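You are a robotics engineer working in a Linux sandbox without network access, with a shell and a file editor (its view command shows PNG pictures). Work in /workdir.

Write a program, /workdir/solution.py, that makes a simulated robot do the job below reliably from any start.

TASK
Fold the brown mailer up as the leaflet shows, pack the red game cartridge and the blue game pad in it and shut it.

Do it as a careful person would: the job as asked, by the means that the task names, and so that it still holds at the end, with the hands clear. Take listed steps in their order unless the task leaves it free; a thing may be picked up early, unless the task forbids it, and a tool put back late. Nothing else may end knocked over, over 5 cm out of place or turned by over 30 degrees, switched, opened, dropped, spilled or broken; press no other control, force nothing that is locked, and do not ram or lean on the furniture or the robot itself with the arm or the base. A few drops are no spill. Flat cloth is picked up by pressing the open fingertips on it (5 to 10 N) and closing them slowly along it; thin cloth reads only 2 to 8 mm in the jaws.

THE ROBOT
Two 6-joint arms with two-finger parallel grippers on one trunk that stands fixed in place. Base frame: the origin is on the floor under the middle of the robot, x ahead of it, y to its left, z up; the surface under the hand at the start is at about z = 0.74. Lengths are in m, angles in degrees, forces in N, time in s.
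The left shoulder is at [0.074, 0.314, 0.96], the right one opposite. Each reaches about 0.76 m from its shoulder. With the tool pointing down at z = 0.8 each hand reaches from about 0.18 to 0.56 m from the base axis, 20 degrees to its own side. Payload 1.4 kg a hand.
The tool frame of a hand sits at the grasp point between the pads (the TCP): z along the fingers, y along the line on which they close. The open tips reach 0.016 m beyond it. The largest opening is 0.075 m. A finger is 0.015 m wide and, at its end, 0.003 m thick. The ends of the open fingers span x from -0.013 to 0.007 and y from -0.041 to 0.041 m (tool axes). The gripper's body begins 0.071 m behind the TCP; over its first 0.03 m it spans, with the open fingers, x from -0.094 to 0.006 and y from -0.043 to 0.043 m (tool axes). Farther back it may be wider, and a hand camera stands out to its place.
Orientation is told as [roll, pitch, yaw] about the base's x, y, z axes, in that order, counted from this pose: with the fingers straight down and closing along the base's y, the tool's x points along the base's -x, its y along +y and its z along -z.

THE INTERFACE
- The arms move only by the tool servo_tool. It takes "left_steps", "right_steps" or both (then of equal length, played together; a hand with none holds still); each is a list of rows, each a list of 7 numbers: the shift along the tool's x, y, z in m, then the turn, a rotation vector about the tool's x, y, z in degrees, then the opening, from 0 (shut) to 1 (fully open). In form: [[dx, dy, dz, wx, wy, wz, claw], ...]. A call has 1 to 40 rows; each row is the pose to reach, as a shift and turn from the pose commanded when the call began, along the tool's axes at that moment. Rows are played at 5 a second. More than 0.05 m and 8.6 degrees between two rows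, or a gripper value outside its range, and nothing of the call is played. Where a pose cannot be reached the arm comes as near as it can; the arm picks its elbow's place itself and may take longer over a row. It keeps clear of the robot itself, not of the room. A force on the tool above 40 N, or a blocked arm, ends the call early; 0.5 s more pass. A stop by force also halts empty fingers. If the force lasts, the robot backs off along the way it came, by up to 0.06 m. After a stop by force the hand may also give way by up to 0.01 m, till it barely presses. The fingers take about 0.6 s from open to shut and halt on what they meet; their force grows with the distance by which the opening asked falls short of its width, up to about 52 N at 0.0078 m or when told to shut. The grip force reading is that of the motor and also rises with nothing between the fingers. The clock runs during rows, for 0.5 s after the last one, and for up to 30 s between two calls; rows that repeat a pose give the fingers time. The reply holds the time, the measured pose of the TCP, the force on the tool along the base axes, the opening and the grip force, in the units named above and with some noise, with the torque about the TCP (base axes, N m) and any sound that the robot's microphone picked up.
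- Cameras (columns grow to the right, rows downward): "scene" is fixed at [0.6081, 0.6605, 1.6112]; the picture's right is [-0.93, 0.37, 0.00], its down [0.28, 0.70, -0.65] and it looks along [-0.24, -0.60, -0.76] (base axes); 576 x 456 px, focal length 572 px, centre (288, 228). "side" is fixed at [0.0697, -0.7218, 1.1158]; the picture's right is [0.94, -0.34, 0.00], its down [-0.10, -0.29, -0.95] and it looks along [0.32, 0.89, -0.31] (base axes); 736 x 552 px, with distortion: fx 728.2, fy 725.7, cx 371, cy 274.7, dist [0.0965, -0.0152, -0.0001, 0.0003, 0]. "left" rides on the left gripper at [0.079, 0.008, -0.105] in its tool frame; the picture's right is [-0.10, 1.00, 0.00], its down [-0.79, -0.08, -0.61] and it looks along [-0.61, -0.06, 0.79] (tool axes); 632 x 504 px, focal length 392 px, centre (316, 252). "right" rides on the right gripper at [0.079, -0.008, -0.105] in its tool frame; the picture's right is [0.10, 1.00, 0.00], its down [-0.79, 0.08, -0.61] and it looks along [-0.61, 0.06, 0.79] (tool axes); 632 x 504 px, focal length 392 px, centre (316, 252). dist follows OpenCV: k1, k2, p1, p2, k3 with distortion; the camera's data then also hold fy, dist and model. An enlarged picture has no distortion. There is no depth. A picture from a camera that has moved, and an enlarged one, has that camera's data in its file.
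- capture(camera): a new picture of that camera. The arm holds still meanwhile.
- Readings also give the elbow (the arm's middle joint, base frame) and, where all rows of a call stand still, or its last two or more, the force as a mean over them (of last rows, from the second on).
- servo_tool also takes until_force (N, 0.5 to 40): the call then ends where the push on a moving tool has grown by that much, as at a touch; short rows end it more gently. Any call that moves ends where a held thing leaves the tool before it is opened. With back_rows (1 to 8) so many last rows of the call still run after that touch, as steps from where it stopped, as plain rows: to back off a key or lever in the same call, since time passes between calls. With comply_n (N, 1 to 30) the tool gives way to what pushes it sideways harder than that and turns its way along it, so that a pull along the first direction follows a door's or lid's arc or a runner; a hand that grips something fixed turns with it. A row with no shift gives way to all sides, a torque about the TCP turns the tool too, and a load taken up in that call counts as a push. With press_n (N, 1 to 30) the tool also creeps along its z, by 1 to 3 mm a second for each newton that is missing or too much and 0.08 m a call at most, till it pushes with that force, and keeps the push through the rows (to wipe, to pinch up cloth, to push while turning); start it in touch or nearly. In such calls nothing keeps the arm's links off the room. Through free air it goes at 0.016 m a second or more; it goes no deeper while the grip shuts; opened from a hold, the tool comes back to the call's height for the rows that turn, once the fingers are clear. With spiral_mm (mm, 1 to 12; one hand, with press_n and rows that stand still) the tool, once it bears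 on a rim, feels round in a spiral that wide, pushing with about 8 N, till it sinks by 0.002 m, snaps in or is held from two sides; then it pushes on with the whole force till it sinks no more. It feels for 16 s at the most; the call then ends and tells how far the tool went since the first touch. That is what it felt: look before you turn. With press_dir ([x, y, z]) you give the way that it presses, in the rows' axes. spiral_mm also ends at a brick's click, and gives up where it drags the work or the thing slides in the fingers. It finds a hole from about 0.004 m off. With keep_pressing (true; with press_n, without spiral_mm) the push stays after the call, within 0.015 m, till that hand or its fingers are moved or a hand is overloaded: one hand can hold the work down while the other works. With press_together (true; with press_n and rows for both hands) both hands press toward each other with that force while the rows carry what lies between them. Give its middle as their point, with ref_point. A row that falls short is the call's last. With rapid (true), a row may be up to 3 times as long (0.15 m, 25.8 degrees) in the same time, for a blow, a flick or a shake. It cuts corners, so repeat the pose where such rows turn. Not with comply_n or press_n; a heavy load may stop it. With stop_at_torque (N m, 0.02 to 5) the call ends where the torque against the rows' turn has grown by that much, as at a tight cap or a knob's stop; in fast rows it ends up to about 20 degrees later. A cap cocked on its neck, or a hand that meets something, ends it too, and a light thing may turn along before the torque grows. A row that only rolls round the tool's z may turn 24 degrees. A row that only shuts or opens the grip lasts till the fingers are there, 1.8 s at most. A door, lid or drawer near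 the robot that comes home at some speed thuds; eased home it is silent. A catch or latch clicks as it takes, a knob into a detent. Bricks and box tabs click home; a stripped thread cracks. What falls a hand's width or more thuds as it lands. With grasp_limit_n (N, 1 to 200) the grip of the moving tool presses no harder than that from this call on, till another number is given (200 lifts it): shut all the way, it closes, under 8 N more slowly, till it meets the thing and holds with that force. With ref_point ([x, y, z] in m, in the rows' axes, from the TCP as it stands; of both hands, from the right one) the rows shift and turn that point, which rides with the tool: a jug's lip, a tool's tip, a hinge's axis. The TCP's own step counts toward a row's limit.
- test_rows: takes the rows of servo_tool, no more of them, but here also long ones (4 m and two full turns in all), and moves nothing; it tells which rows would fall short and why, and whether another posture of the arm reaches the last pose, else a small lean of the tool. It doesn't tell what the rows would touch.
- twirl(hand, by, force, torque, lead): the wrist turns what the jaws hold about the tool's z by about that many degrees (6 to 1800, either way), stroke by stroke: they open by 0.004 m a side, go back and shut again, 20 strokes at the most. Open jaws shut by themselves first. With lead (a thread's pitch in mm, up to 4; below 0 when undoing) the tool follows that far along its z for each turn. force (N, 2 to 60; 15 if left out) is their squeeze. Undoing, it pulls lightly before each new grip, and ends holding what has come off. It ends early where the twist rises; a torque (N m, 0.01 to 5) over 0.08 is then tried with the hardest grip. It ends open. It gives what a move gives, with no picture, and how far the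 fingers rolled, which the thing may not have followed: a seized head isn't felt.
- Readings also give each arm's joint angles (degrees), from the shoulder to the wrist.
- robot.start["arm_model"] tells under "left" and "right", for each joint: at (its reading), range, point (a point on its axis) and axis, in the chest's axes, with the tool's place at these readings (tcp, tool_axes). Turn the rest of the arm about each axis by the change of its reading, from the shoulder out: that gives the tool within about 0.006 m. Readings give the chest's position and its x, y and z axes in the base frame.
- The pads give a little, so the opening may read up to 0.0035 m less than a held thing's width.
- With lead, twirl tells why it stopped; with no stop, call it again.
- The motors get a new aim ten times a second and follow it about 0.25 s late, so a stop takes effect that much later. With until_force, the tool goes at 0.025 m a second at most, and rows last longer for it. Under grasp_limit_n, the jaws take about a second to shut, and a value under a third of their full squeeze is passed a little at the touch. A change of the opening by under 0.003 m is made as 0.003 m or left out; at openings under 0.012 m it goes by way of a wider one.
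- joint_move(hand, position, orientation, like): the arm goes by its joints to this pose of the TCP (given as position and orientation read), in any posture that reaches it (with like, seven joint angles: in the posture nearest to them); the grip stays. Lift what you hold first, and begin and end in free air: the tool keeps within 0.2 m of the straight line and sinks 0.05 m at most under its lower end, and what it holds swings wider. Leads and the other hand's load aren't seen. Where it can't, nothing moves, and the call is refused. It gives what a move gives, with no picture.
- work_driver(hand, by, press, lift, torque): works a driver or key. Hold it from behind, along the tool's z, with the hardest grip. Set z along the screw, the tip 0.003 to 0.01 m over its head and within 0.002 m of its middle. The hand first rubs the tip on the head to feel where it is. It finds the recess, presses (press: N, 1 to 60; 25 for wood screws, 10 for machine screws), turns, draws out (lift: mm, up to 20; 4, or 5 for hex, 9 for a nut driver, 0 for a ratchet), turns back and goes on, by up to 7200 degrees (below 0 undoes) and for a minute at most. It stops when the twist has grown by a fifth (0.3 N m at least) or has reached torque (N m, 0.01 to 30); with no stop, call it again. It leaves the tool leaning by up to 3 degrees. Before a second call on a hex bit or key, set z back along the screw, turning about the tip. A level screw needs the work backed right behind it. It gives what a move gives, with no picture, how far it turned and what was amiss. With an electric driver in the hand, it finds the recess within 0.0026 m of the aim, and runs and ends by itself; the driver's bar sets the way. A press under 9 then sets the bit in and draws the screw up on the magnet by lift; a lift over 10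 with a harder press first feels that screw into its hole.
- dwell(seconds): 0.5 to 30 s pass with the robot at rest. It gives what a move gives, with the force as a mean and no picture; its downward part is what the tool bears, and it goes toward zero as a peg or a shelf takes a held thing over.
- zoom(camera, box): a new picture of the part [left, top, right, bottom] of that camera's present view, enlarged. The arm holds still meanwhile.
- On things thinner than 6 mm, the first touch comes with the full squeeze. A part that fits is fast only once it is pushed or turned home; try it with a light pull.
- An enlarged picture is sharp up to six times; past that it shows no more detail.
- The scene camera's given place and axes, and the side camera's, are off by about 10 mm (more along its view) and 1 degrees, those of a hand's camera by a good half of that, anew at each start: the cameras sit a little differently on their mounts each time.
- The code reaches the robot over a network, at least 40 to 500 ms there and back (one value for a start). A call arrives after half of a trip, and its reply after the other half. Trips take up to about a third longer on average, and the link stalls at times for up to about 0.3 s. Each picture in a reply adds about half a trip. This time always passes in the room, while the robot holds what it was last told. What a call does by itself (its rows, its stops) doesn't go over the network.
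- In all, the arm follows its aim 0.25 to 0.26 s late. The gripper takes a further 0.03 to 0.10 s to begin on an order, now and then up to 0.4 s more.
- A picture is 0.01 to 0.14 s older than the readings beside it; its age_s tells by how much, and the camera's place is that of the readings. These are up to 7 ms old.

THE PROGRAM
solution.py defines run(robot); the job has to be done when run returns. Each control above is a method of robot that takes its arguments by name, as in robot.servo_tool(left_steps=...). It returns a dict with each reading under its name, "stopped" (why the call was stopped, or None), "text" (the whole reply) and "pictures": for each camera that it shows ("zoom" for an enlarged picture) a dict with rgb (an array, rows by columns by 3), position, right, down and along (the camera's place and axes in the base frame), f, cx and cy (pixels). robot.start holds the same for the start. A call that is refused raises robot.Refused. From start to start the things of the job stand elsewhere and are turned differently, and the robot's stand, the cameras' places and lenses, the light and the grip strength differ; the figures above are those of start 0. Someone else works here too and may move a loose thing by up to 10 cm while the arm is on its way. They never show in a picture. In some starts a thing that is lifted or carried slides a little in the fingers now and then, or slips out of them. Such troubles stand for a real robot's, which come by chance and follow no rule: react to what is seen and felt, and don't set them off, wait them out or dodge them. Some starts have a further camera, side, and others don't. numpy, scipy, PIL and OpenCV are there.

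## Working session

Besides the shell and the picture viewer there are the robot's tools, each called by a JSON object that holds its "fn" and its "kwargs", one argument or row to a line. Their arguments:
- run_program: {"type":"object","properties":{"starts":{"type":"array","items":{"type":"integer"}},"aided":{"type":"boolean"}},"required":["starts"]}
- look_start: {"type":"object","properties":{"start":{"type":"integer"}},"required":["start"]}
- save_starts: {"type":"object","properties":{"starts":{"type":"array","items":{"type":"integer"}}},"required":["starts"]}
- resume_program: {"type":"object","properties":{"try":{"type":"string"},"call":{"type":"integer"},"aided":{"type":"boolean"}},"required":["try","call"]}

Start 0 reads:
time_s: 0.0
left_position: [0.2886, 0.5685, 0.9539]
left_orientation: [0.6, 0.0, 0.0]
left_contact_force: [0.4, 1.0, 0.0]
left_ft_torque: [-0.01, -0.02, 0.01]
left_opening: 0.075
left_gripper_force: 0.1
left_joint angles: [-44.4, 24.3, 0.0, 80.9, 74.3, 90.4, -44.4]
left_elbow: [0.1519, 0.3899, 1.2009]
right_position: [0.2596, -0.0813, 0.9997]
right_orientation: [0.3, 0.1, -0.1]
right_contact_force: [-0.7, 0.2, 0.2]
right_ft_torque: [0.03, 0.04, 0.02]
right_opening: 0.075
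right_gripper_force: 0.0
right_joint angles: [41.8, 12.2, 0.0, 86.6, 81.1, 89.7, 41.8]
right_elbow: [0.1161, -0.2499, 1.2179]
chest position: [0.0, 0.0, 0.9599]
chest axes: [[1.0, -0.0002, 0.0], [0.0002, 1.0, 0.0], [0.0, 0.0, 1.0]]
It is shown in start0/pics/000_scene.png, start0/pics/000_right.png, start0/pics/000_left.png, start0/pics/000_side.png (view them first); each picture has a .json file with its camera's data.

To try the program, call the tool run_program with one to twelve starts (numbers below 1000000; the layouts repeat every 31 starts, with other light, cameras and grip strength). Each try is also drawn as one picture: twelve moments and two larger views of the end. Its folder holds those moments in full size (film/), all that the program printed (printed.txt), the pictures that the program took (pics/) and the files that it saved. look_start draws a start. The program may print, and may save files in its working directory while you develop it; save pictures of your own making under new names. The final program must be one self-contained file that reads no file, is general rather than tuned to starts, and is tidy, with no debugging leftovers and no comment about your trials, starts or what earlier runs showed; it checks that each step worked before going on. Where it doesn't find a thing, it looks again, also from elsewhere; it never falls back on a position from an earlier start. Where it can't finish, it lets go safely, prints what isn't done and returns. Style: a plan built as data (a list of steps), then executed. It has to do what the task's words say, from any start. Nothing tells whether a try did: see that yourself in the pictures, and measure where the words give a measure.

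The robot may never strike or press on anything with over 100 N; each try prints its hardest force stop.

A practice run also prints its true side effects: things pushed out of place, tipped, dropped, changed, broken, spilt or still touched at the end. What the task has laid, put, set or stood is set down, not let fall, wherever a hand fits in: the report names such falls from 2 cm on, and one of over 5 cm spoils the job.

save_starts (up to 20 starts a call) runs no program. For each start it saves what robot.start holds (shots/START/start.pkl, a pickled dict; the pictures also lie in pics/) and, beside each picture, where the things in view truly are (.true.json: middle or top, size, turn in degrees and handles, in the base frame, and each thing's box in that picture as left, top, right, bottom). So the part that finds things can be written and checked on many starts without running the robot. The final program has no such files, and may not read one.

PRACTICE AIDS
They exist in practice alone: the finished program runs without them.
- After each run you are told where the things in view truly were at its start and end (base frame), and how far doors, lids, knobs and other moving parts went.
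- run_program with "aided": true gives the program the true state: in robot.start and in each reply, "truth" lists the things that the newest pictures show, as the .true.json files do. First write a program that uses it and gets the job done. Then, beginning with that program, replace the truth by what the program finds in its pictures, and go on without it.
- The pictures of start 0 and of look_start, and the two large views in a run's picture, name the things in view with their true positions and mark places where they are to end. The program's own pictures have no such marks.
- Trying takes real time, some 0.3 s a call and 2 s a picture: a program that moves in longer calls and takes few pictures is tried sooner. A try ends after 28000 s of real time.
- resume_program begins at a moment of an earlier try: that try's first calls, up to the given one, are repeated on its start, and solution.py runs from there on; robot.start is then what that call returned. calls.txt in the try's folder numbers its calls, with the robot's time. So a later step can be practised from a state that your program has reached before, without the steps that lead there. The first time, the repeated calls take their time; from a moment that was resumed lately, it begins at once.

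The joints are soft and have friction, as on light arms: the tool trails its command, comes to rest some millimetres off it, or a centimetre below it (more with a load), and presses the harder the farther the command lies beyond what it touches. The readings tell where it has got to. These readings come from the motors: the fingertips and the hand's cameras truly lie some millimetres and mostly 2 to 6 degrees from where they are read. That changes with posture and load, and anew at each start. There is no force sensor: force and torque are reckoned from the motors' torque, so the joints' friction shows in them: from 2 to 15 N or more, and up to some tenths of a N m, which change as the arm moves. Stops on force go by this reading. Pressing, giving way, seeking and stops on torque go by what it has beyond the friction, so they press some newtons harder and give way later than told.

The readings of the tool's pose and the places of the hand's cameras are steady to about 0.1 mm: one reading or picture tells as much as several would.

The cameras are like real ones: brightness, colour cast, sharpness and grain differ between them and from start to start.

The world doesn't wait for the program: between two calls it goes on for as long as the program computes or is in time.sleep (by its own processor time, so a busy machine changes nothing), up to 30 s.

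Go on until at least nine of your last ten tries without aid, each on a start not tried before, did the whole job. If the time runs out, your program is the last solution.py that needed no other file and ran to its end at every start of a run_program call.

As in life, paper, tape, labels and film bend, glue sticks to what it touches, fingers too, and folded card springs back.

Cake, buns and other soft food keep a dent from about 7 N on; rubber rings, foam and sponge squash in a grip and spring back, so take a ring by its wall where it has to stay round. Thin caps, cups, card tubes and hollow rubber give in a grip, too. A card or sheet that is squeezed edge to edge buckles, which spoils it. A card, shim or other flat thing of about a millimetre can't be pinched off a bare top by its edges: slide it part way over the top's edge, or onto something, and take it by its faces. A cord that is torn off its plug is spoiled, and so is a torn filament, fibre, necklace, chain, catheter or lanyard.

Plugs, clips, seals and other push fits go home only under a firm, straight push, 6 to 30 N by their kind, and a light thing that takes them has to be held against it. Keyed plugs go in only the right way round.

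```bash
cd /workdir; ls -laR . | head -50; cat start0/pics/*.json; nproc; free -g; python3 -V
```

```text
.:
total 16
drwxr-xr-x  4 agent agent 4096 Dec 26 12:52 .
drwxr-xr-x 22 root  root  4096 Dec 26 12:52 ..
drwxr-xr-x  2 agent agent 4096 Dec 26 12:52 pics
drwxr-xr-x  3 agent agent 4096 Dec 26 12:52 start0

./pics:
total 8
drwxr-xr-x 2 agent agent 4096 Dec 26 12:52 .
drwxr-xr-x 4 agent agent 4096 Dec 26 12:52 ..

./start0:
total 12
drwxr-xr-x 3 agent agent 4096 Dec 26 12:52 .
drwxr-xr-x 4 agent agent 4096 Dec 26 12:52 ..
drwxr-xr-x 2 agent agent 4096 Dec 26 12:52 pics

./start0/pics:
total 1736
drwxr-xr-x 2 agent agent   4096 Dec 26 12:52 .
drwxr-xr-x 3 agent agent   4096 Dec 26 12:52 ..
-rw-r--r-- 1 agent agent    198 Jan  1  1970 000_left.json
-rw-r--r-- 1 agent agent 352506 Jan  1  1970 000_left.png
-rw-r--r-- 1 agent agent    199 Jan  1  1970 000_right.json
-rw-r--r-- 1 agent agent 409991 Jan  1  1970 000_right.png
-rw-r--r-- 1 agent agent    198 Jan  1  1970 000_scene.json
-rw-r--r-- 1 agent agent 417080 Jan  1  1970 000_scene.png
-rw-r--r-- 1 agent agent    277 Jan  1  1970 000_side.json
-rw-r--r-- 1 agent agent 562881 Jan  1  1970 000_side.png
{"position": [0.2085, 0.5755, 1.0578], "right": [0.0997, 0.995, 0.0099], "down": [0.7858, -0.0847, 0.6127], "along": [0.6105, -0.0533, -0.7903], "f": 392.3, "cx": 316.0, "cy": 252.0, "age_s": 0.046}{"position": [0.1793, -0.0899, 1.1051], "right": [-0.0944, 0.9955, 0.0041], "down": [0.7871, 0.0721, 0.6125], "along": [0.6095, 0.0611, -0.7904], "f": 392.3, "cx": 316.0, "cy": 252.0, "age_s": 0.042}{"position": [0.6081, 0.6605, 1.6112], "right": [-0.9273, 0.3742, 0.0], "down": [0.2839, 0.7034, -0.6516], "along": [-0.2439, -0.6043, -0.7585], "f": 572.0, "cx": 288.0, "cy": 228.0, "age_s": 0.022}{"position": [0.0697, -0.7218, 1.1158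], "right": [0.9406, -0.3396, 0.0], "down": [-0.1048, -0.2903, -0.9512], "along": [0.323, 0.8947, -0.3087], "f": 728.2, "cx": 371.0, "cy": 274.7, "fy": 725.7, "dist": [0.0965, -0.0152, -0.0001, 0.0003, 0], "model": "radial", "age_s": 0.039}2
               total        used        free      shared  buff/cache   available
Mem:               3           0           3           0           0           3
Swap:              0           0           0
Python 3.13.15
```

View /workdir/start0/pics/000_scene.png

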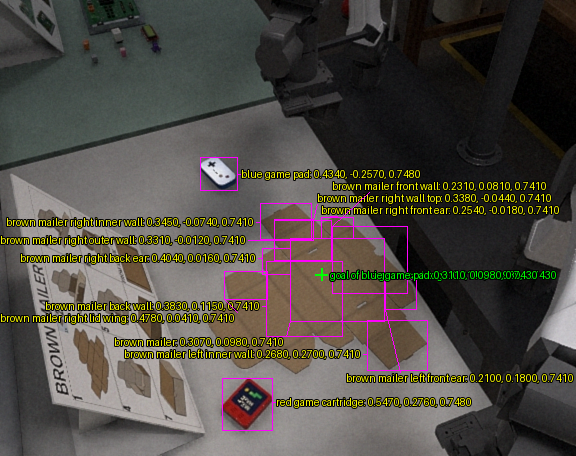

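View /workdir/start0/pics/000_right.png

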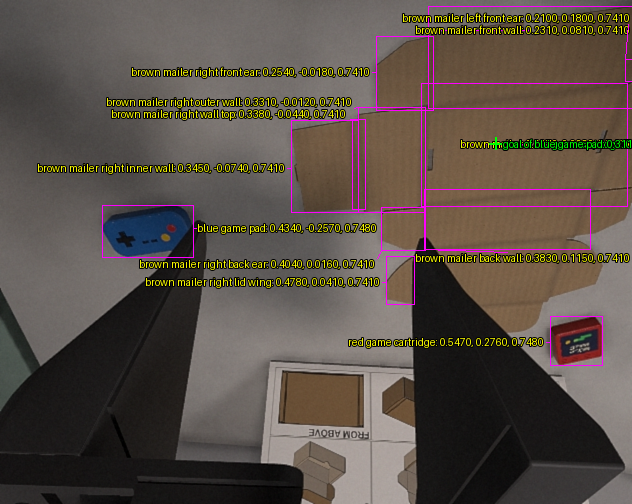

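View /workdir/start0/pics/000_left.png

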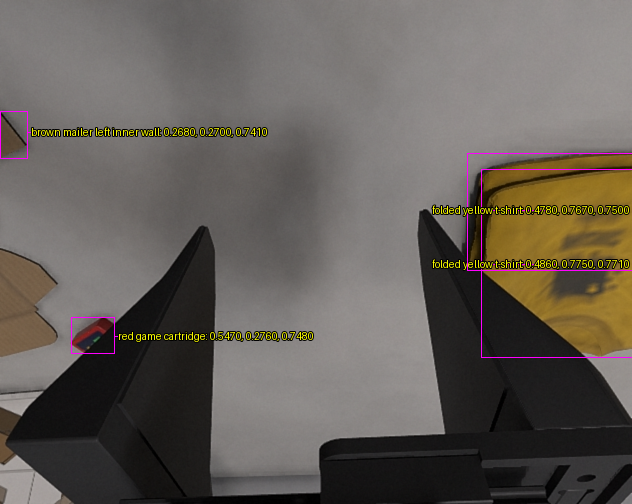

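View /workdir/start0/pics/000_side.png

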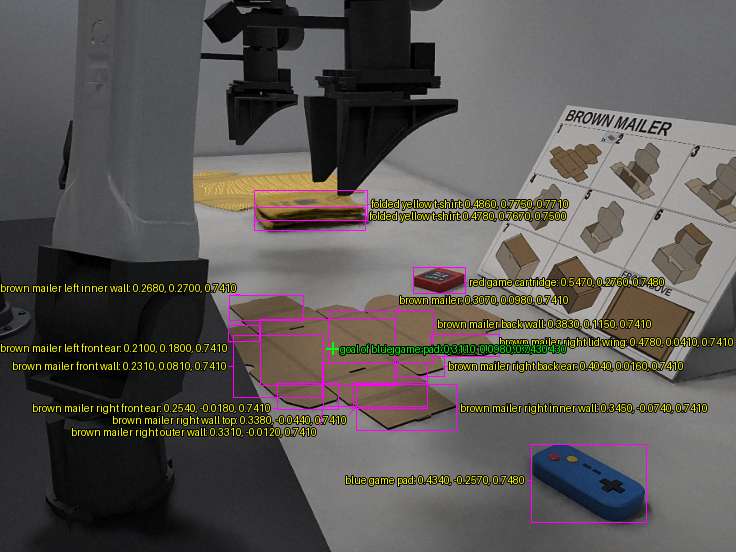

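{"fn": "save_starts", "kwargs": {
  "starts": [0,1,2,3,4,5,6,7,8,9,10,11,12,13,14,15]
}}

```text
shots/0: start.pkl, pics/000_scene.true.json, pics/000_right.true.json, pics/000_left.true.json, pics/000_side.true.json
shots/1: start.pkl, pics/000_scene.true.json, pics/000_right.true.json, pics/000_left.true.json, pics/000_side.true.json
shots/2: start.pkl, pics/000_scene.true.json, pics/000_right.true.json, pics/000_left.true.json, pics/000_side.true.json
shots/3: start.pkl, pics/000_scene.true.json, pics/000_right.true.json, pics/000_left.true.json, pics/000_side.true.json
shots/4: start.pkl, pics/000_scene.true.json, pics/000_right.true.json, pics/000_left.true.json, pics/000_side.true.json
shots/5: start.pkl, pics/000_scene.true.json, pics/000_right.true.json, pics/000_left.true.json, pics/000_side.true.json
shots/6: start.pkl, pics/000_scene.true.json, pics/000_right.true.json, pics/000_left.true.json, pics/000_side.true.json
shots/7: start.pkl, pics/000_scene.true.json, pics/000_right.true.json, pics/000_left.true.json, pics/000_side.true.json
shots/8: start.pkl, pics/000_scene.true.json, pics/000_right.true.json, pics/000_left.true.json, pics/000_side.true.json
shots/9: start.pkl, pics/000_scene.true.json, pics/000_right.true.json, pics/000_left.true.json, pics/000_side.true.json
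shots/10: start.pkl, pics/000_scene.true.json, pics/000_right.true.json, pics/000_left.true.json, pics/000_side.true.json
shots/11: start.pkl, pics/000_scene.true.json, pics/000_right.true.json, pics/000_left.true.json, pics/000_side.true.json
shots/12: start.pkl, pics/000_scene.true.json, pics/000_right.true.json, pics/000_left.true.json, pics/000_side.true.json
shots/13: start.pkl, pics/000_scene.true.json, pics/000_right.true.json, pics/000_left.true.json, pics/000_side.true.json
shots/14: start.pkl, pics/000_scene.true.json, pics/000_right.true.json, pics/000_left.true.json, pics/000_side.true.json
shots/15: start.pkl, pics/000_scene.true.json, pics/000_right.true.json, pics/000_left.true.json, pics/000_side.true.json
```

{"fn": "save_starts", "kwargs": {
  "starts": [16,17,18,19,20,21,22,23,24,25,26,27,28,29,30]
}}

```text
shots/16: start.pkl, pics/000_scene.true.json, pics/000_right.true.json, pics/000_left.true.json, pics/000_side.true.json
shots/17: start.pkl, pics/000_scene.true.json, pics/000_right.true.json, pics/000_left.true.json, pics/000_side.true.json
shots/18: start.pkl, pics/000_scene.true.json, pics/000_right.true.json, pics/000_left.true.json, pics/000_side.true.json
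shots/19: start.pkl, pics/000_scene.true.json, pics/000_right.true.json, pics/000_left.true.json, pics/000_side.true.json
shots/20: start.pkl, pics/000_scene.true.json, pics/000_right.true.json, pics/000_left.true.json, pics/000_side.true.json
shots/21: start.pkl, pics/000_scene.true.json, pics/000_right.true.json, pics/000_left.true.json, pics/000_side.true.json
shots/22: start.pkl, pics/000_scene.true.json, pics/000_right.true.json, pics/000_left.true.json, pics/000_side.true.json
shots/23: start.pkl, pics/000_scene.true.json, pics/000_right.true.json, pics/000_left.true.json, pics/000_side.true.json
shots/24: start.pkl, pics/000_scene.true.json, pics/000_right.true.json, pics/000_left.true.json, pics/000_side.true.json
shots/25: start.pkl, pics/000_scene.true.json, pics/000_right.true.json, pics/000_left.true.json, pics/000_side.true.json
shots/26: start.pkl, pics/000_scene.true.json, pics/000_right.true.json, pics/000_left.true.json, pics/000_side.true.json
shots/27: start.pkl, pics/000_scene.true.json, pics/000_right.true.json, pics/000_left.true.json, pics/000_side.true.json
shots/28: start.pkl, pics/000_scene.true.json, pics/000_right.true.json, pics/000_left.true.json, pics/000_side.true.json
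shots/29: start.pkl, pics/000_scene.true.json, pics/000_right.true.json, pics/000_left.true.json, pics/000_side.true.json
shots/30: start.pkl, pics/000_scene.true.json, pics/000_right.true.json, pics/000_left.true.json, pics/000_side.true.json
```

```bash
cd /workdir; ls shots/0 shots/0/pics; cat shots/0/pics/000_scene.true.json; python3 -c "
import pickle
s=pickle.load(open('shots/0/start.pkl','rb'))
for k,v in s.items():
    if k!='pictures': print(k, ':', v)
print({k:list(v.keys()) for k,v in s['pictures'].items()})
"; pip list 2>/dev/null
```

```text
shots/0:
pics
start.pkl

shots/0/pics:
000_left.json
000_left.png
000_left.true.json
000_right.json
000_right.png
000_right.true.json
000_scene.json
000_scene.png
000_scene.true.json
000_side.json
000_side.png
000_side.true.json
{"time_s": 0.0, "things": [{"name": "brown mailer", "centre": [0.307, 0.098, 0.741], "size": [0.166, 0.098, 0.003], "yaw": -77.0, "tilt": 0, "foot_top_z": [0.74, 0.743], "box": [290, 238, 384, 321]}, {"name": "red game cartridge", "centre": [0.547, 0.276, 0.748], "size": [0.054, 0.066, 0.016], "yaw": -61.0, "tilt": 0, "foot_top_z": [0.74, 0.756], "box": [222, 378, 272, 430]}, {"name": "brown mailer inside", "top": [0.311, 0.098, 0.743], "size": [0.122, 0.071], "yaw": -77.0}, {"name": "blue game pad", "centre": [0.434, -0.257, 0.748], "size": [0.048, 0.092, 0.016], "yaw": 16.0, "tilt": 0, "foot_top_z": [0.74, 0.756], "box": [200, 157, 237, 190]}, {"name": "brown mailer right front ear", "centre": [0.254, -0.018, 0.741], "handles": [[0.261, -0.032, 0.741]], "moves": "turns", "axis": [-0.98, -0.22, 0.0], "pivot": [0.247, 0.002, 0.741], "now": -0.0, "shut_open": [90.0, 0.0], "box": [321, 217, 353, 238]}, {"name": "brown mailer right inner wall", "centre": [0.345, -0.074, 0.741], "handles": [[0.35,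 -0.095, 0.741]], "moves": "turns", "axis": [-0.98, -0.22, 0.0], "pivot": [0.339, -0.047, 0.741], "now": -0.0, "shut_open": [90.0, 0.0], "box": [260, 203, 311, 239]}, {"name": "brown mailer right wall top", "centre": [0.338, -0.044, 0.741], "moves": "turns", "axis": [-0.98, -0.22, 0.0], "pivot": [0.338, -0.04, 0.741], "now": -0.0, "shut_open": [90.0, 0.0], "box": [274, 219, 313, 240]}, {"name": "brown mailer right outer wall", "centre": [0.331, -0.012, 0.741], "moves": "turns", "axis": [-0.98, -0.22, 0.0], "pivot": [0.325, 0.016, 0.741], "now": -0.0, "shut_open": [90.0, 0.0], "box": [274, 220, 331, 260]}, {"name": "brown mailer front wall", "centre": [0.231, 0.081, 0.741], "moves": "turns", "axis": [-0.22, 0.98, 0.0], "pivot": [0.259, 0.087, 0.741], "now": 0.0, "shut_open": [90.0, 0.0], "box": [332, 226, 407, 293]}, {"name": "brown mailer right back ear", "centre": [0.404, 0.016, 0.741], "handles": [[0.403, -0.001, 0.741]], "moves": "turns", "axis": [-0.98, -0.22, 0.0], "pivot": [0.401, 0.037, 0.741], "now": 0.0, "shut_open": [90.0, 0.0], "box": [262, 248, 290, 274]}, {"name": "folded yellow t-shirt", "centre": [0.486, 0.775, 0.771], "size": [0.189, 0.229, 0.021], "yaw": -89.0, "tilt": 0, "foot_top_z": [0.758, 0.783]}, {"name": "folded yellow t-shirt", "centre": [0.478, 0.767, 0.75], "size": [0.189, 0.229, 0.021], "yaw": -91.0, "tilt": 0, "foot_top_z": [0.738, 0.762]}, {"name": "brown mailer back wall", "centre": [0.383, 0.115, 0.741], "moves": "turns", "axis": [0.22, -0.98, 0.0], "pivot": [0.355, 0.108, 0.741], "now": -0.0, "shut_open": [90.0, 0.0], "box": [266, 261, 342, 336]}, {"name": "brown mailer right lid wing", "centre": [0.478, 0.041, 0.741], "handles": [[0.491, 0.023, 0.741]], "moves": "turns", "axis": [-0.98, -0.22, 0.0], "pivot": [0.472, 0.061, 0.741], "now":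 0.0, "shut_open": [90.0, 0.0], "box": [224, 271, 267, 299]}, {"name": "brown mailer left inner wall", "centre": [0.268, 0.27, 0.741], "handles": [[0.264, 0.29, 0.741]], "moves": "turns", "axis": [0.98, 0.22, 0.0], "pivot": [0.274, 0.242, 0.741], "now": -0.0, "shut_open": [90.0, 0.0], "box": [367, 320, 427, 370]}, {"name": "brown mailer left front ear", "centre": [0.21, 0.18, 0.741], "handles": [[0.21, 0.196, 0.741]], "moves": "turns", "axis": [0.98, 0.22, 0.0], "pivot": [0.213, 0.158, 0.741], "now": -0.0, "shut_open": [90.0, 0.0], "box": [385, 279, 416, 309]}]}stopped : None
text : time_s: 0.0
left_position: [0.2886, 0.5685, 0.9539]
left_orientation: [0.6, 0.0, 0.0]
left_contact_force: [0.4, 1.0, 0.0]
left_ft_torque: [-0.01, -0.02, 0.01]
left_opening: 0.075
left_gripper_force: 0.1
left_joint angles: [-44.4, 24.3, 0.0, 80.9, 74.3, 90.4, -44.4]
left_elbow: [0.1519, 0.3899, 1.2009]
right_position: [0.2596, -0.0813, 0.9997]
right_orientation: [0.3, 0.1, -0.1]
right_contact_force: [-0.7, 0.2, 0.2]
right_ft_torque: [0.03, 0.04, 0.02]
right_opening: 0.075
right_gripper_force: 0.0
right_joint angles: [41.8, 12.2, 0.0, 86.6, 81.1, 89.7, 41.8]
right_elbow: [0.1161, -0.2499, 1.2179]
chest position: [0.0, 0.0, 0.9599]
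chest axes: [[1.0, -0.0002, 0.0], [0.0002, 1.0, 0.0], [0.0, 0.0, 1.0]]
time_s : 0.0
left_position : [0.2886, 0.5685, 0.9539]
left_orientation : [0.6, 0.0, 0.0]
left_contact_force : [0.4, 1.0, 0.0]
left_ft_torque : [-0.01, -0.02, 0.01]
left_opening : 0.075
left_gripper_force : 0.1
left_joint angles : [-44.4, 24.3, 0.0, 80.9, 74.3, 90.4, -44.4]
left_elbow : [0.1519, 0.3899, 1.2009]
right_position : [0.2596, -0.0813, 0.9997]
right_orientation : [0.3, 0.1, -0.1]
right_contact_force : [-0.7, 0.2, 0.2]
right_ft_torque : [0.03, 0.04, 0.02]
right_opening : 0.075
right_gripper_force : 0.0
right_joint angles : [41.8, 12.2, 0.0, 86.6, 81.1, 89.7, 41.8]
right_elbow : [0.1161, -0.2499, 1.2179]
chest position : [0.0, 0.0, 0.9599]
chest axes : [[1.0, -0.0002, 0.0], [0.0002, 1.0, 0.0], [0.0, 0.0, 1.0]]
arm_model : {'left': {'at': [-44.39, 24.3, 0.0, 80.95, 74.32, 90.44, -44.39], 'range': [[-148.0, 173.0], [-88.0, 118.0], [0.0, 0.0], [2.0, 175.0], [-88.0, 88.0], [2.0, 178.0], [-118.0, 118.0]], 'point': [[0.06, 0.3, -0.0409], [0.0743, 0.314, 0.0], [0.0743, 0.314, 0.0], [0.152, 0.39, 0.2406], [0.3322, 0.5664, 0.2341], [0.3608, 0.5944, 0.1603], [0.3325, 0.5671, 0.1248]], 'axis': [[0.0, 0.0, -1.0], [-0.6995, 0.7146, 0.0], [0.0, 0.0, 0.0], [-0.6995, 0.7146, 0.0], [-0.6995, 0.7146, 0.0], [0.7146, 0.6995, 0.0075], [0.0, -0.0107, 0.9999]], 'slides': [False, False, False, False, False, False, False], 'tcp': [0.2885, 0.5685, -0.0062], 'tool_axes': [[-1.0, 0.0001, 0.0], [0.0001, 0.9999, 0.0107], [0.0, 0.0107, -0.9999]]}, 'right': {'at': [41.76, 12.17, 0.0, 86.62, 81.08, 89.74, 41.82], 'range': [[-148.0, 173.0], [-88.0, 118.0], [0.0, 0.0], [2.0, 175.0], [-88.0, 88.0], [2.0, 178.0], [-118.0, 118.0]], 'point': [[0.06, -0.3, -0.0409], [0.0749, -0.2867, 0.0], [0.0749, -0.2867, 0.0], [0.1164, -0.2496, 0.2581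], [0.3038, -0.0822, 0.2799], [0.3334, -0.0558, 0.206], [0.3039, -0.082, 0.1706]], 'axis': [[0.0, 0.0, 1.0], [-0.6661, 0.7459, 0.0], [0.0, 0.0, 0.0], [-0.6661, 0.7459, 0.0], [-0.6661, 0.7459, 0.0], [-0.7459, -0.6661, -0.0022], [-0.0014, 0.0049, -1.0]], 'slides': [False, False, False, False, False, False, False], 'tcp': [0.2597, -0.0813, 0.0397], 'tool_axes': [[-1.0, 0.001, 0.0014], [0.0011, 1.0, 0.0049], [-0.0014, 0.0049, -1.0]]}}
{'scene': ['position', 'right', 'down', 'along', 'f', 'cx', 'cy', 'age_s', 'rgb'], 'right': ['position', 'right', 'down', 'along', 'f', 'cx', 'cy', 'age_s', 'rgb'], 'left': ['position', 'right', 'down', 'along', 'f', 'cx', 'cy', 'age_s', 'rgb'], 'side': ['position', 'right', 'down', 'along', 'f', 'cx', 'cy', 'fy', 'dist', 'model', 'age_s', 'rgb']}
```

```bash
cd /workdir; python3 -m pip list 2>/dev/null; python3 -c "
import json,glob
for s in range(31):
    th={}
    for f in glob.glob(f'shots/{s}/pics/*.true.json'):
        for t in json.load(open(f))['things']:
            th[t['name']]=t
    m=th['brown mailer']; 
    print(s, m['centre'], m['size'], m['yaw'], '| cart', th.get('red game cartridge',{}).get('centre'), th.get('red game cartridge',{}).get('yaw'),th.get('red game cartridge',{}).get('size'), '| pad', th.get('blue game pad',{}).get('centre'), th.get('blue game pad',{}).get('yaw'),th.get('blue game pad',{}).get('size'), 'side' if glob.glob(f'shots/{s}/pics/000_side.png') else '')
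    print('      ', [n for n in th if not n.startswith('brown mailer') and 'game' not in n])
"
```

```text
0 [0.307, 0.098, 0.741] [0.166, 0.098, 0.003] -77.0 | cart [0.547, 0.276, 0.748] -61.0 [0.054, 0.066, 0.016] | pad [0.434, -0.257, 0.748] 16.0 [0.048, 0.092, 0.016] side
       ['folded yellow t-shirt']
1 [0.4, 0.013, 0.741] [0.166, 0.098, 0.003] -31.0 | cart [0.45, 0.408, 0.748] -113.0 [0.054, 0.066, 0.016] | pad [0.408, -0.226, 0.748] 160.0 [0.048, 0.092, 0.016] side
       []
2 [0.486, -0.116, 0.741] [0.166, 0.098, 0.003] -89.0 | cart [0.497, 0.155, 0.748] 41.0 [0.054, 0.066, 0.016] | pad [0.574, -0.389, 0.748] -35.0 [0.048, 0.092, 0.016] side
       ['folded yellow t-shirt']
3 [0.354, 0.161, 0.741] [0.166, 0.098, 0.003] 25.0 | cart [0.491, 0.365, 0.748] 108.0 [0.054, 0.066, 0.016] | pad [0.388, -0.234, 0.748] -28.0 [0.048, 0.092, 0.016] side
       []
4 [0.467, 0.05, 0.741] [0.166, 0.098, 0.003] 113.0 | cart [0.541, 0.358, 0.748] 136.0 [0.054, 0.066, 0.016] | pad [0.509, -0.253, 0.748] 129.0 [0.048, 0.092, 0.016] side
       []
5 [0.294, -0.028, 0.741] [0.166, 0.098, 0.003] -103.0 | cart [0.41, 0.248, 0.748] -61.0 [0.054, 0.066, 0.016] | pad [0.48, -0.279, 0.748] -91.0 [0.048, 0.092, 0.016] side
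       ['folded yellow t-shirt']
6 [0.382, -0.158, 0.741] [0.166, 0.098, 0.003] -97.0 | cart [0.489, 0.054, 0.748] 25.0 [0.054, 0.066, 0.016] | pad [0.473, -0.368, 0.748] -60.0 [0.048, 0.092, 0.016] side
       []
7 [0.48, -0.096, 0.741] [0.166, 0.098, 0.003] 96.0 | cart [0.491, 0.301, 0.748] -23.0 [0.054, 0.066, 0.016] | pad [0.412, -0.279, 0.748] -128.0 [0.048, 0.092, 0.016] side
       []
8 [0.386, -0.126, 0.741] [0.166, 0.098, 0.003] -73.0 | cart [0.391, 0.191, 0.748] 139.0 [0.054, 0.066, 0.016] | pad [0.445, -0.384, 0.748] 74.0 [0.048, 0.092, 0.016] side
       []
9 [0.484, 0.06, 0.741] [0.166, 0.098, 0.003] -160.0 | cart [0.34, 0.315, 0.748] 34.0 [0.054, 0.066, 0.016] | pad [0.467, -0.308, 0.748] -4.0 [0.048, 0.092, 0.016] side
       []
10 [0.366, 0.061, 0.741] [0.166, 0.098, 0.003] -113.0 | cart [0.536, 0.424, 0.748] -152.0 [0.054, 0.066, 0.016] | pad [0.47, -0.206, 0.748] -80.0 [0.048, 0.092, 0.016] side
       ['folded yellow t-shirt']
11 [0.517, -0.023, 0.741] [0.166, 0.098, 0.003] 129.0 | cart [0.653, 0.237, 0.748] -9.0 [0.054, 0.066, 0.016] | pad [0.764, -0.232, 0.748] -73.0 [0.048, 0.092, 0.016] side
       ['folded yellow t-shirt']
12 [0.408, -0.032, 0.741] [0.166, 0.098, 0.003] -56.0 | cart [0.471, 0.296, 0.748] -180.0 [0.054, 0.066, 0.016] | pad [0.378, -0.27, 0.748] 61.0 [0.048, 0.092, 0.016] side
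       []
13 [0.485, 0.096, 0.741] [0.166, 0.098, 0.003] -84.0 | cart [0.525, 0.375, 0.748] -49.0 [0.054, 0.066, 0.016] | pad [0.413, -0.267, 0.748] 118.0 [0.048, 0.092, 0.016] side
       ['folded yellow t-shirt']
14 [0.462, -0.084, 0.741] [0.166, 0.098, 0.003] 61.0 | cart [0.561, 0.222, 0.748] 108.0 [0.054, 0.066, 0.016] | pad [0.631, -0.135, 0.748] -43.0 [0.048, 0.092, 0.016] side
       []
15 [0.458, 0.041, 0.741] [0.166, 0.098, 0.003] -47.0 | cart [0.392, 0.278, 0.748] -147.0 [0.054, 0.066, 0.016] | pad [0.337, -0.155, 0.748] 176.0 [0.048, 0.092, 0.016] side
       []
16 [0.404, 0.109, 0.741] [0.166, 0.098, 0.003] 165.0 | cart [0.362, 0.393, 0.748] 32.0 [0.054, 0.066, 0.016] | pad [0.325, -0.186, 0.748] 12.0 [0.048, 0.092, 0.016] side
       []
17 [0.48, 0.122, 0.741] [0.166, 0.098, 0.003] 126.0 | cart [0.401, 0.415, 0.748] 176.0 [0.054, 0.066, 0.016] | pad [0.527, -0.273, 0.748] 3.0 [0.048, 0.092, 0.016] side
       []
18 [0.394, 0.001, 0.741] [0.166, 0.098, 0.003] -91.0 | cart [0.526, 0.338, 0.748] 53.0 [0.054, 0.066, 0.016] | pad [0.473, -0.292, 0.748] 65.0 [0.048, 0.092, 0.016] side
       ['folded yellow t-shirt']
19 [0.414, -0.121, 0.741] [0.166, 0.098, 0.003] 15.0 | cart [0.396, 0.212, 0.748] -127.0 [0.054, 0.066, 0.016] | pad [0.356, -0.405, 0.748] 168.0 [0.048, 0.092, 0.016] side
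       []
20 [0.368, 0.044, 0.741] [0.166, 0.098, 0.003] 68.0 | cart [0.555, 0.196, 0.748] -163.0 [0.054, 0.066, 0.016] | pad [0.42, -0.369, 0.748] -49.0 [0.048, 0.092, 0.016] side
       []
21 [0.489, -0.01, 0.741] [0.166, 0.098, 0.003] 168.0 | cart [0.323, 0.312, 0.748] 149.0 [0.054, 0.066, 0.016] | pad [0.477, -0.34, 0.748] -41.0 [0.048, 0.092, 0.016] side
       []
22 [0.398, 0.05, 0.741] [0.166, 0.098, 0.003] -93.0 | cart [0.503, 0.331, 0.748] -53.0 [0.054, 0.066, 0.016] | pad [0.554, -0.202, 0.748] 39.0 [0.048, 0.092, 0.016] side
       []
23 [0.445, -0.007, 0.741] [0.166, 0.098, 0.003] -127.0 | cart [0.418, 0.291, 0.748] 144.0 [0.054, 0.066, 0.016] | pad [0.37, -0.237, 0.748] -84.0 [0.048, 0.092, 0.016] side
       []
24 [0.494, -0.056, 0.741] [0.166, 0.098, 0.003] 158.0 | cart [0.493, 0.166, 0.748] -5.0 [0.054, 0.066, 0.016] | pad [0.48, -0.432, 0.748] -122.0 [0.048, 0.092, 0.016] side
       []
25 [0.378, -0.053, 0.741] [0.166, 0.098, 0.003] -82.0 | cart [0.439, 0.27, 0.748] 57.0 [0.054, 0.066, 0.016] | pad [0.488, -0.339, 0.748] 93.0 [0.048, 0.092, 0.016] side
       []
26 [0.461, 0.108, 0.741] [0.166, 0.098, 0.003] -109.0 | cart [0.409, 0.37, 0.748] -131.0 [0.054, 0.066, 0.016] | pad [0.581, -0.12, 0.748] -34.0 [0.048, 0.092, 0.016] side
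       []
27 [0.454, 0.01, 0.741] [0.166, 0.098, 0.003] -149.0 | cart [0.415, 0.307, 0.748] 154.0 [0.054, 0.066, 0.016] | pad [0.461, -0.25, 0.748] -5.0 [0.048, 0.092, 0.016] side
       []
28 [0.452, -0.108, 0.741] [0.166, 0.098, 0.003] -103.0 | cart [0.474, 0.197, 0.748] -114.0 [0.054, 0.066, 0.016] | pad [0.557, -0.334, 0.748] 75.0 [0.048, 0.092, 0.016] side
       ['folded yellow t-shirt']
29 [0.303, -0.084, 0.741] [0.166, 0.098, 0.003] -71.0 | cart [0.361, 0.136, 0.748] -60.0 [0.054, 0.066, 0.016] | pad [0.432, -0.29, 0.748] 118.0 [0.048, 0.092, 0.016] side
       ['folded yellow t-shirt']
30 [0.418, -0.069, 0.741] [0.166, 0.098, 0.003] 102.0 | cart [0.566, 0.174, 0.748] -162.0 [0.054, 0.066, 0.016] | pad [0.538, -0.351, 0.748] 17.0 [0.048, 0.092, 0.016] side
       ['folded yellow t-shirt']
```

```bash
cd /workdir; python3 -c "
from PIL import Image
import glob
for cam in ['scene']:
  for part in range(2):
    ims=[Image.open(f'shots/{s}/pics/000_{cam}.png') for s in range(part*16,min(31,part*16+16))]
    W,H=480,380
    M=Image.new('RGB',(W*4,H*4))
    for i,im in enumerate(ims): M.paste(im.resize((W,H)),((i%4)*W,(i//4)*H))
    M.save(f'pics/m_{cam}{part}.png')
"
```

```text
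(no output)
```

View /workdir/pics/m_scene0.png

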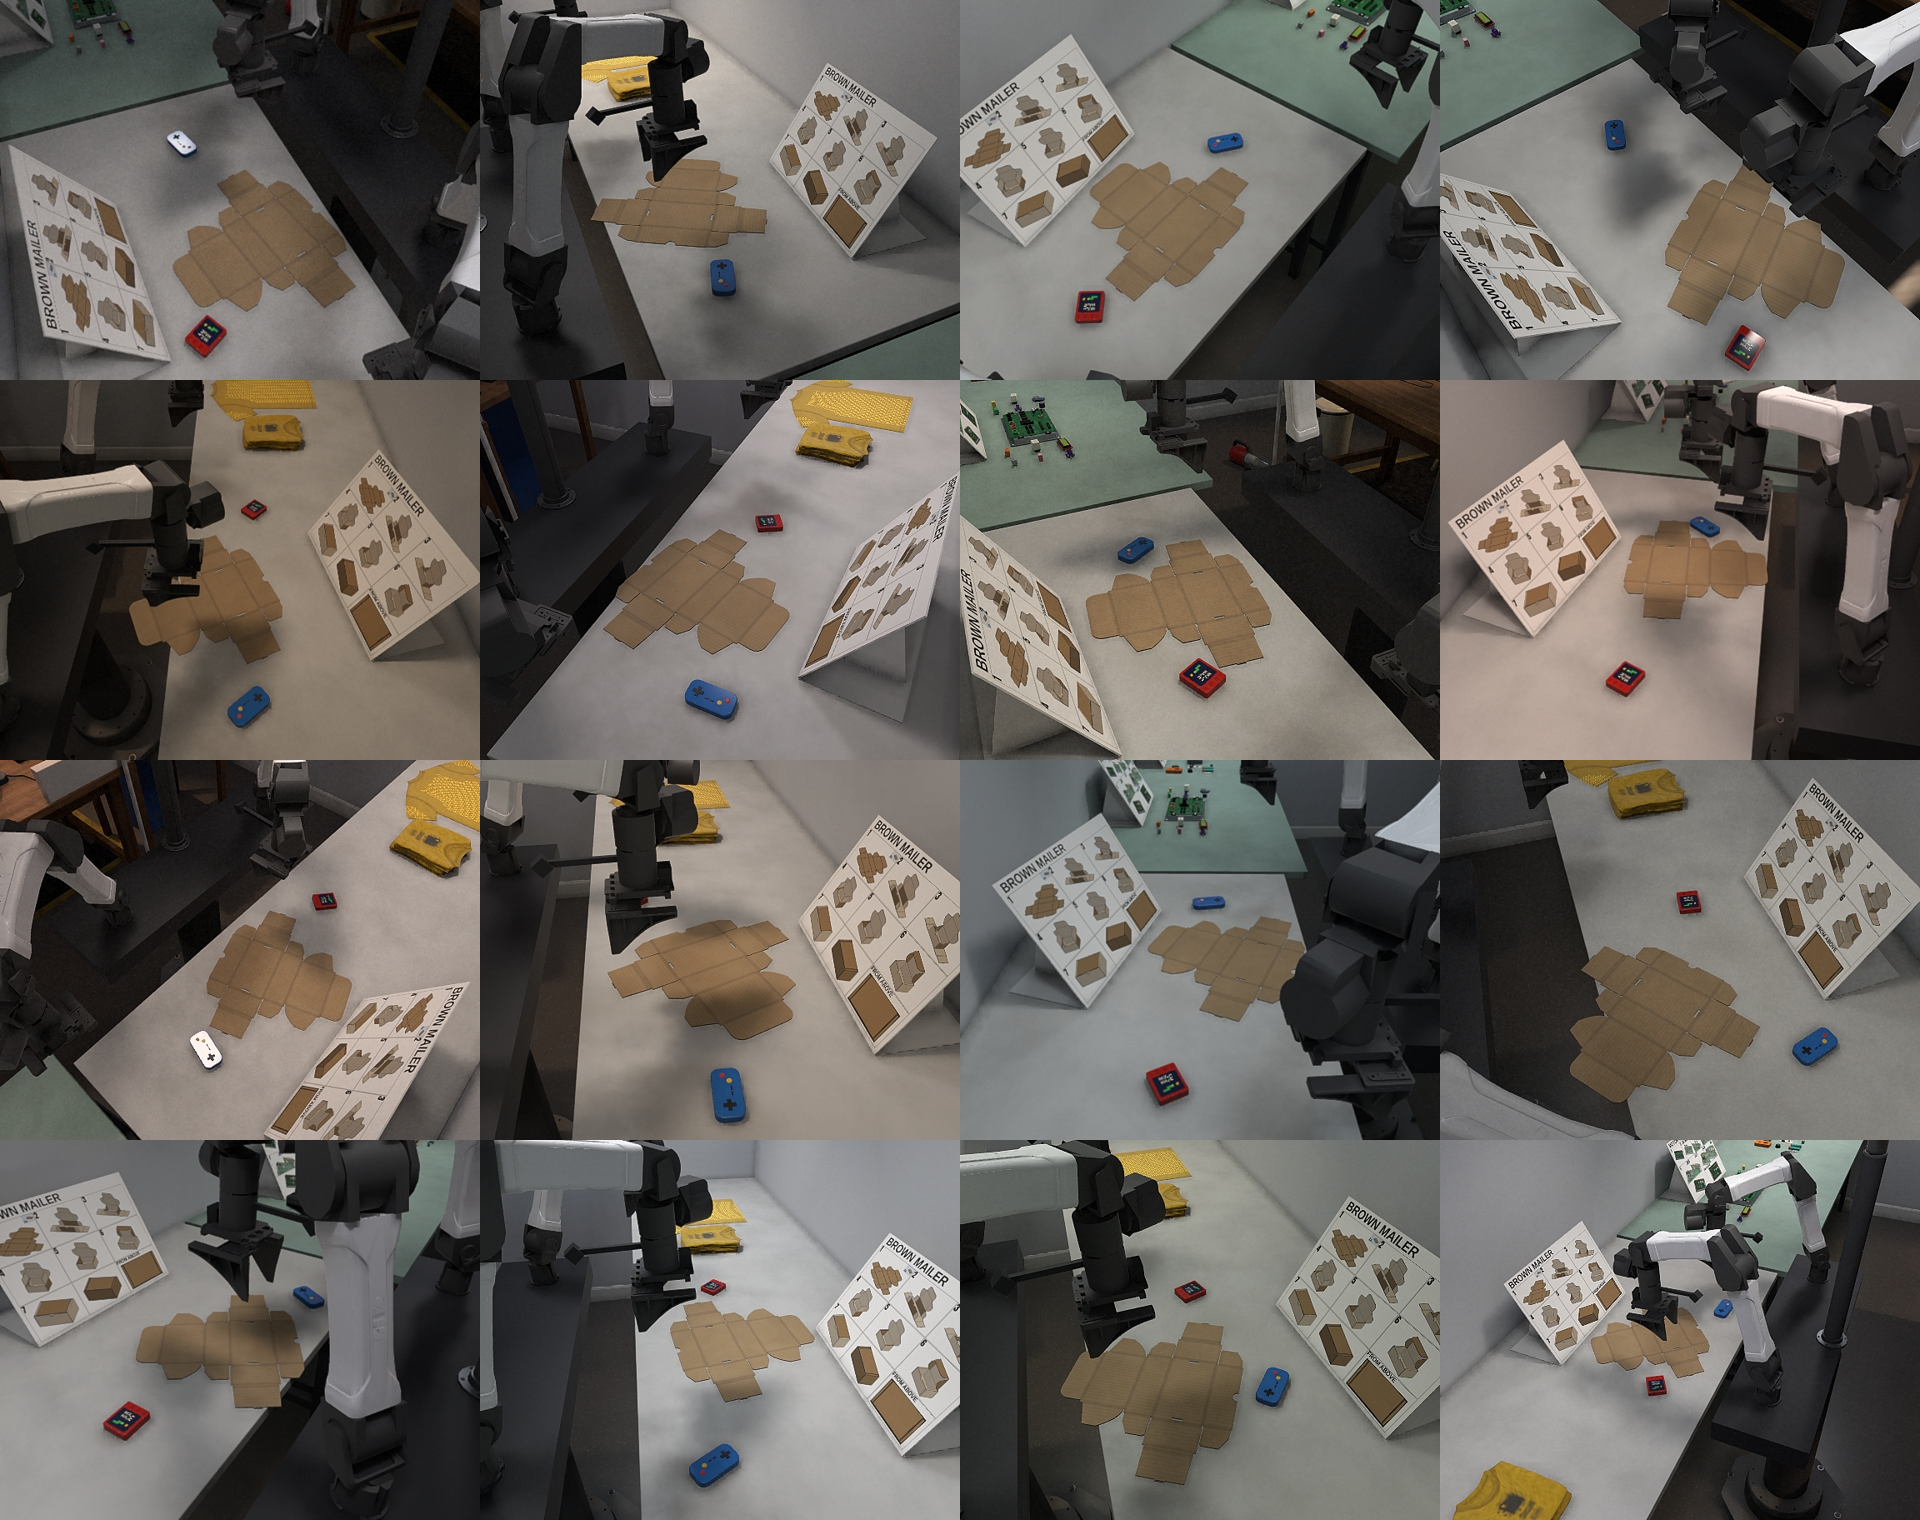

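View /workdir/pics/m_scene1.png

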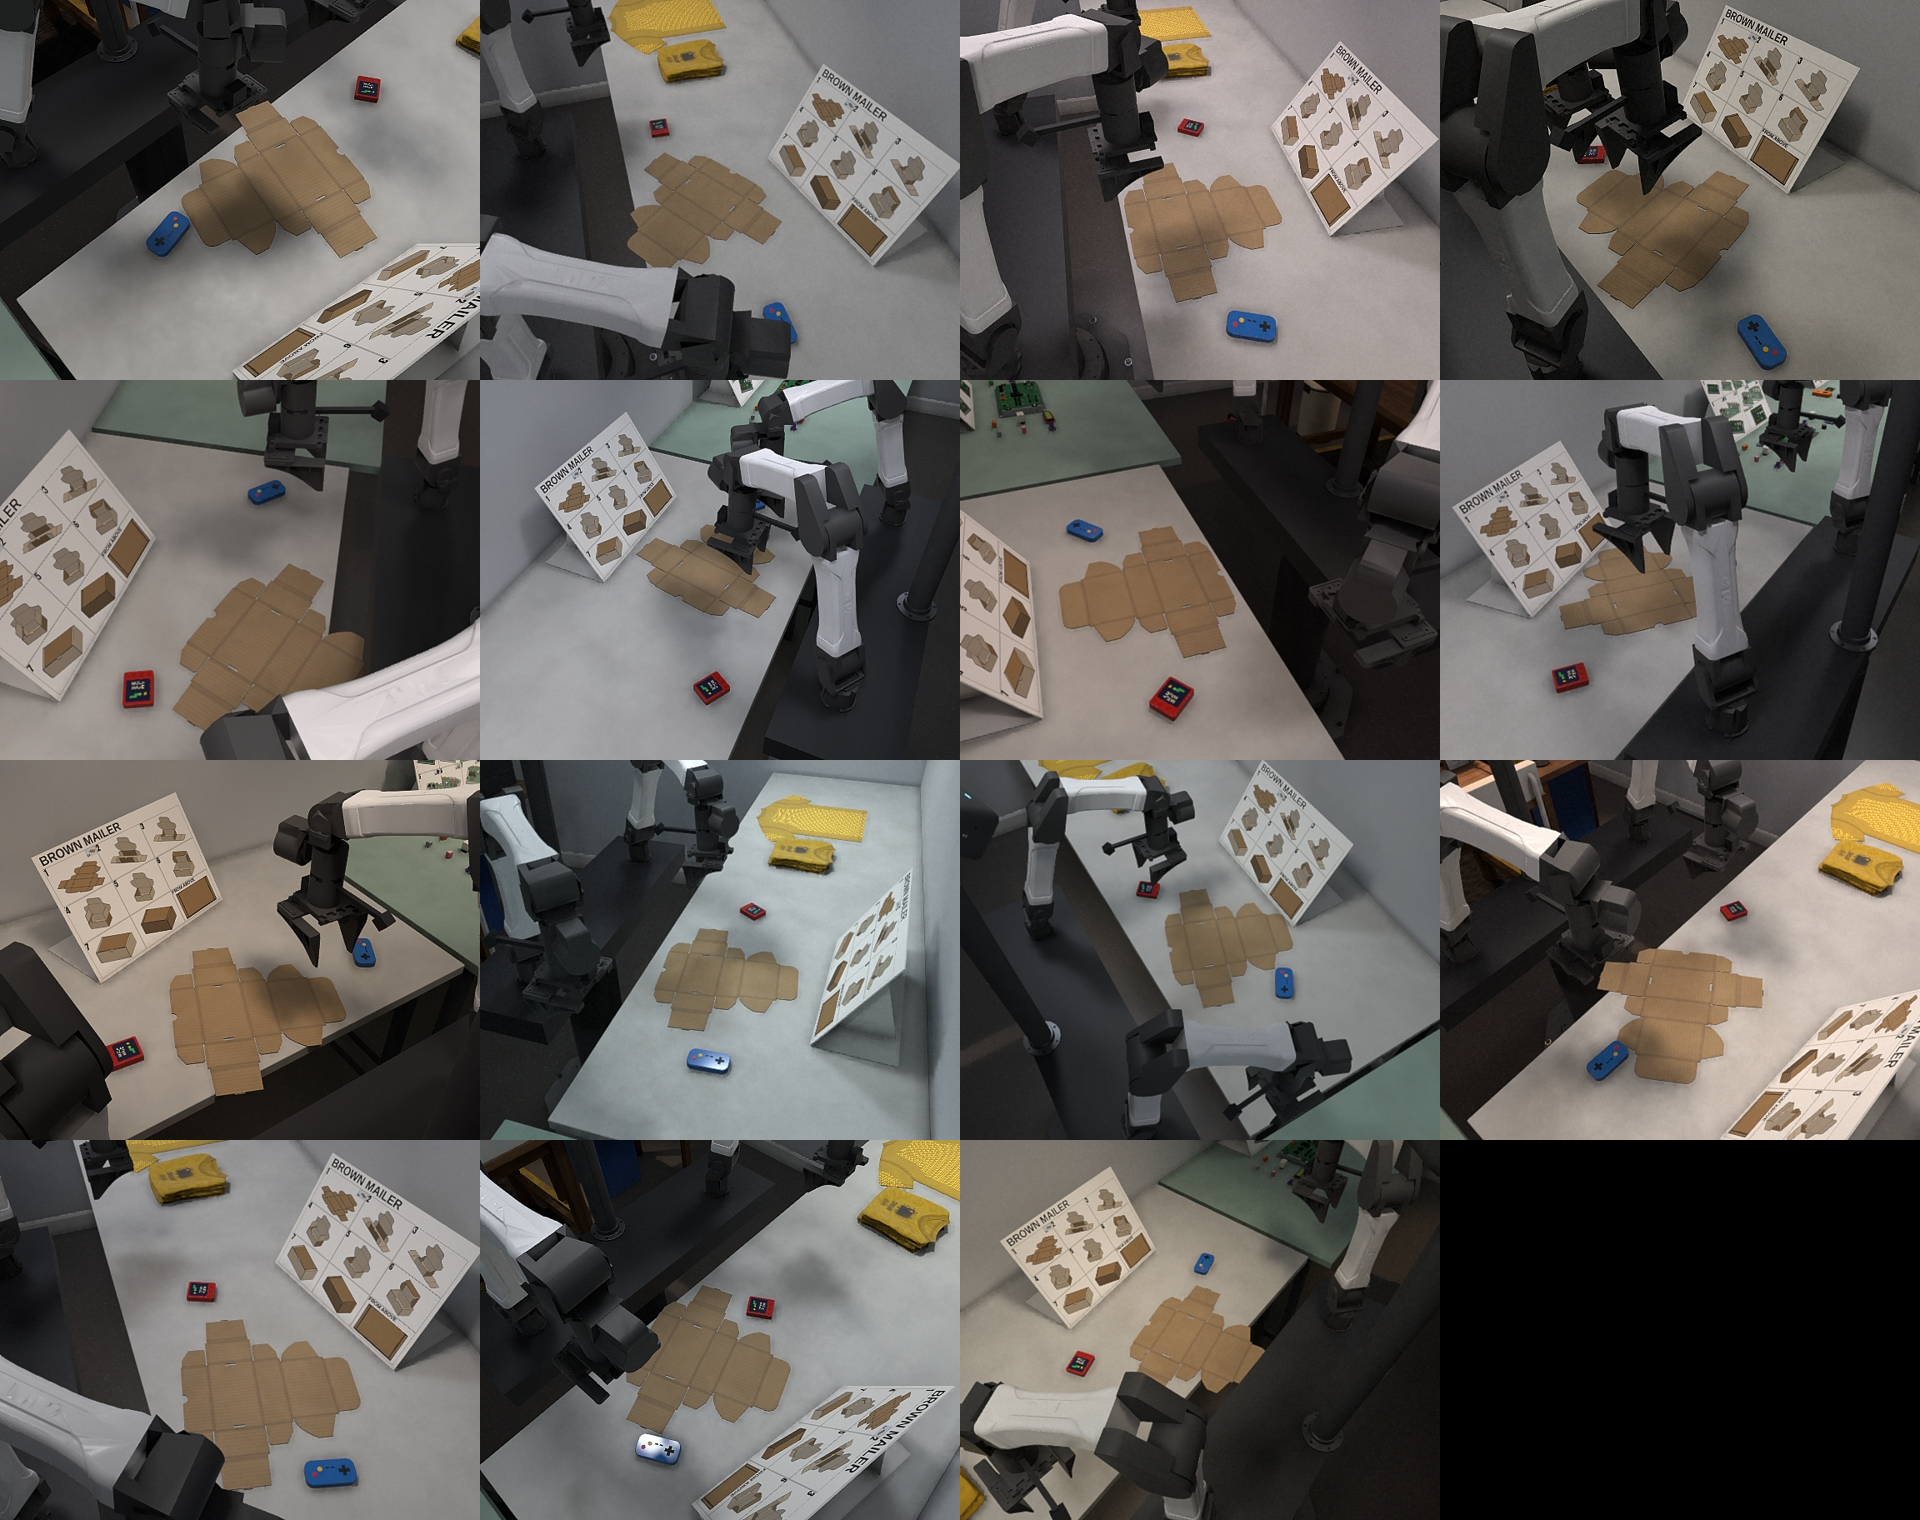

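```bash
cd /workdir; cat > solution.py <<'E'
import json
def run(robot):
    print(json.dumps(robot.start.get('truth'), indent=0)[:200])
    t=robot.start.get('truth')
    json.dump(t,open('truth.json','w'))
    r=robot.zoom(camera='side', box=[470,95,736,390])
    print(r['text'])
    for box in ([530,125,660,205],[610,135,736,225],[500,175,630,255],[590,190,736,290],[480,225,620,325]):
        r=robot.zoom(camera='side', box=box)
    r=robot.zoom(camera='scene', box=[190,180,440,400])
    r=robot.zoom(camera='right', box=[280,0,632,340])
    print([m for m in dir(robot) if not m.startswith('_')])
E
```

```text
(no output)
```

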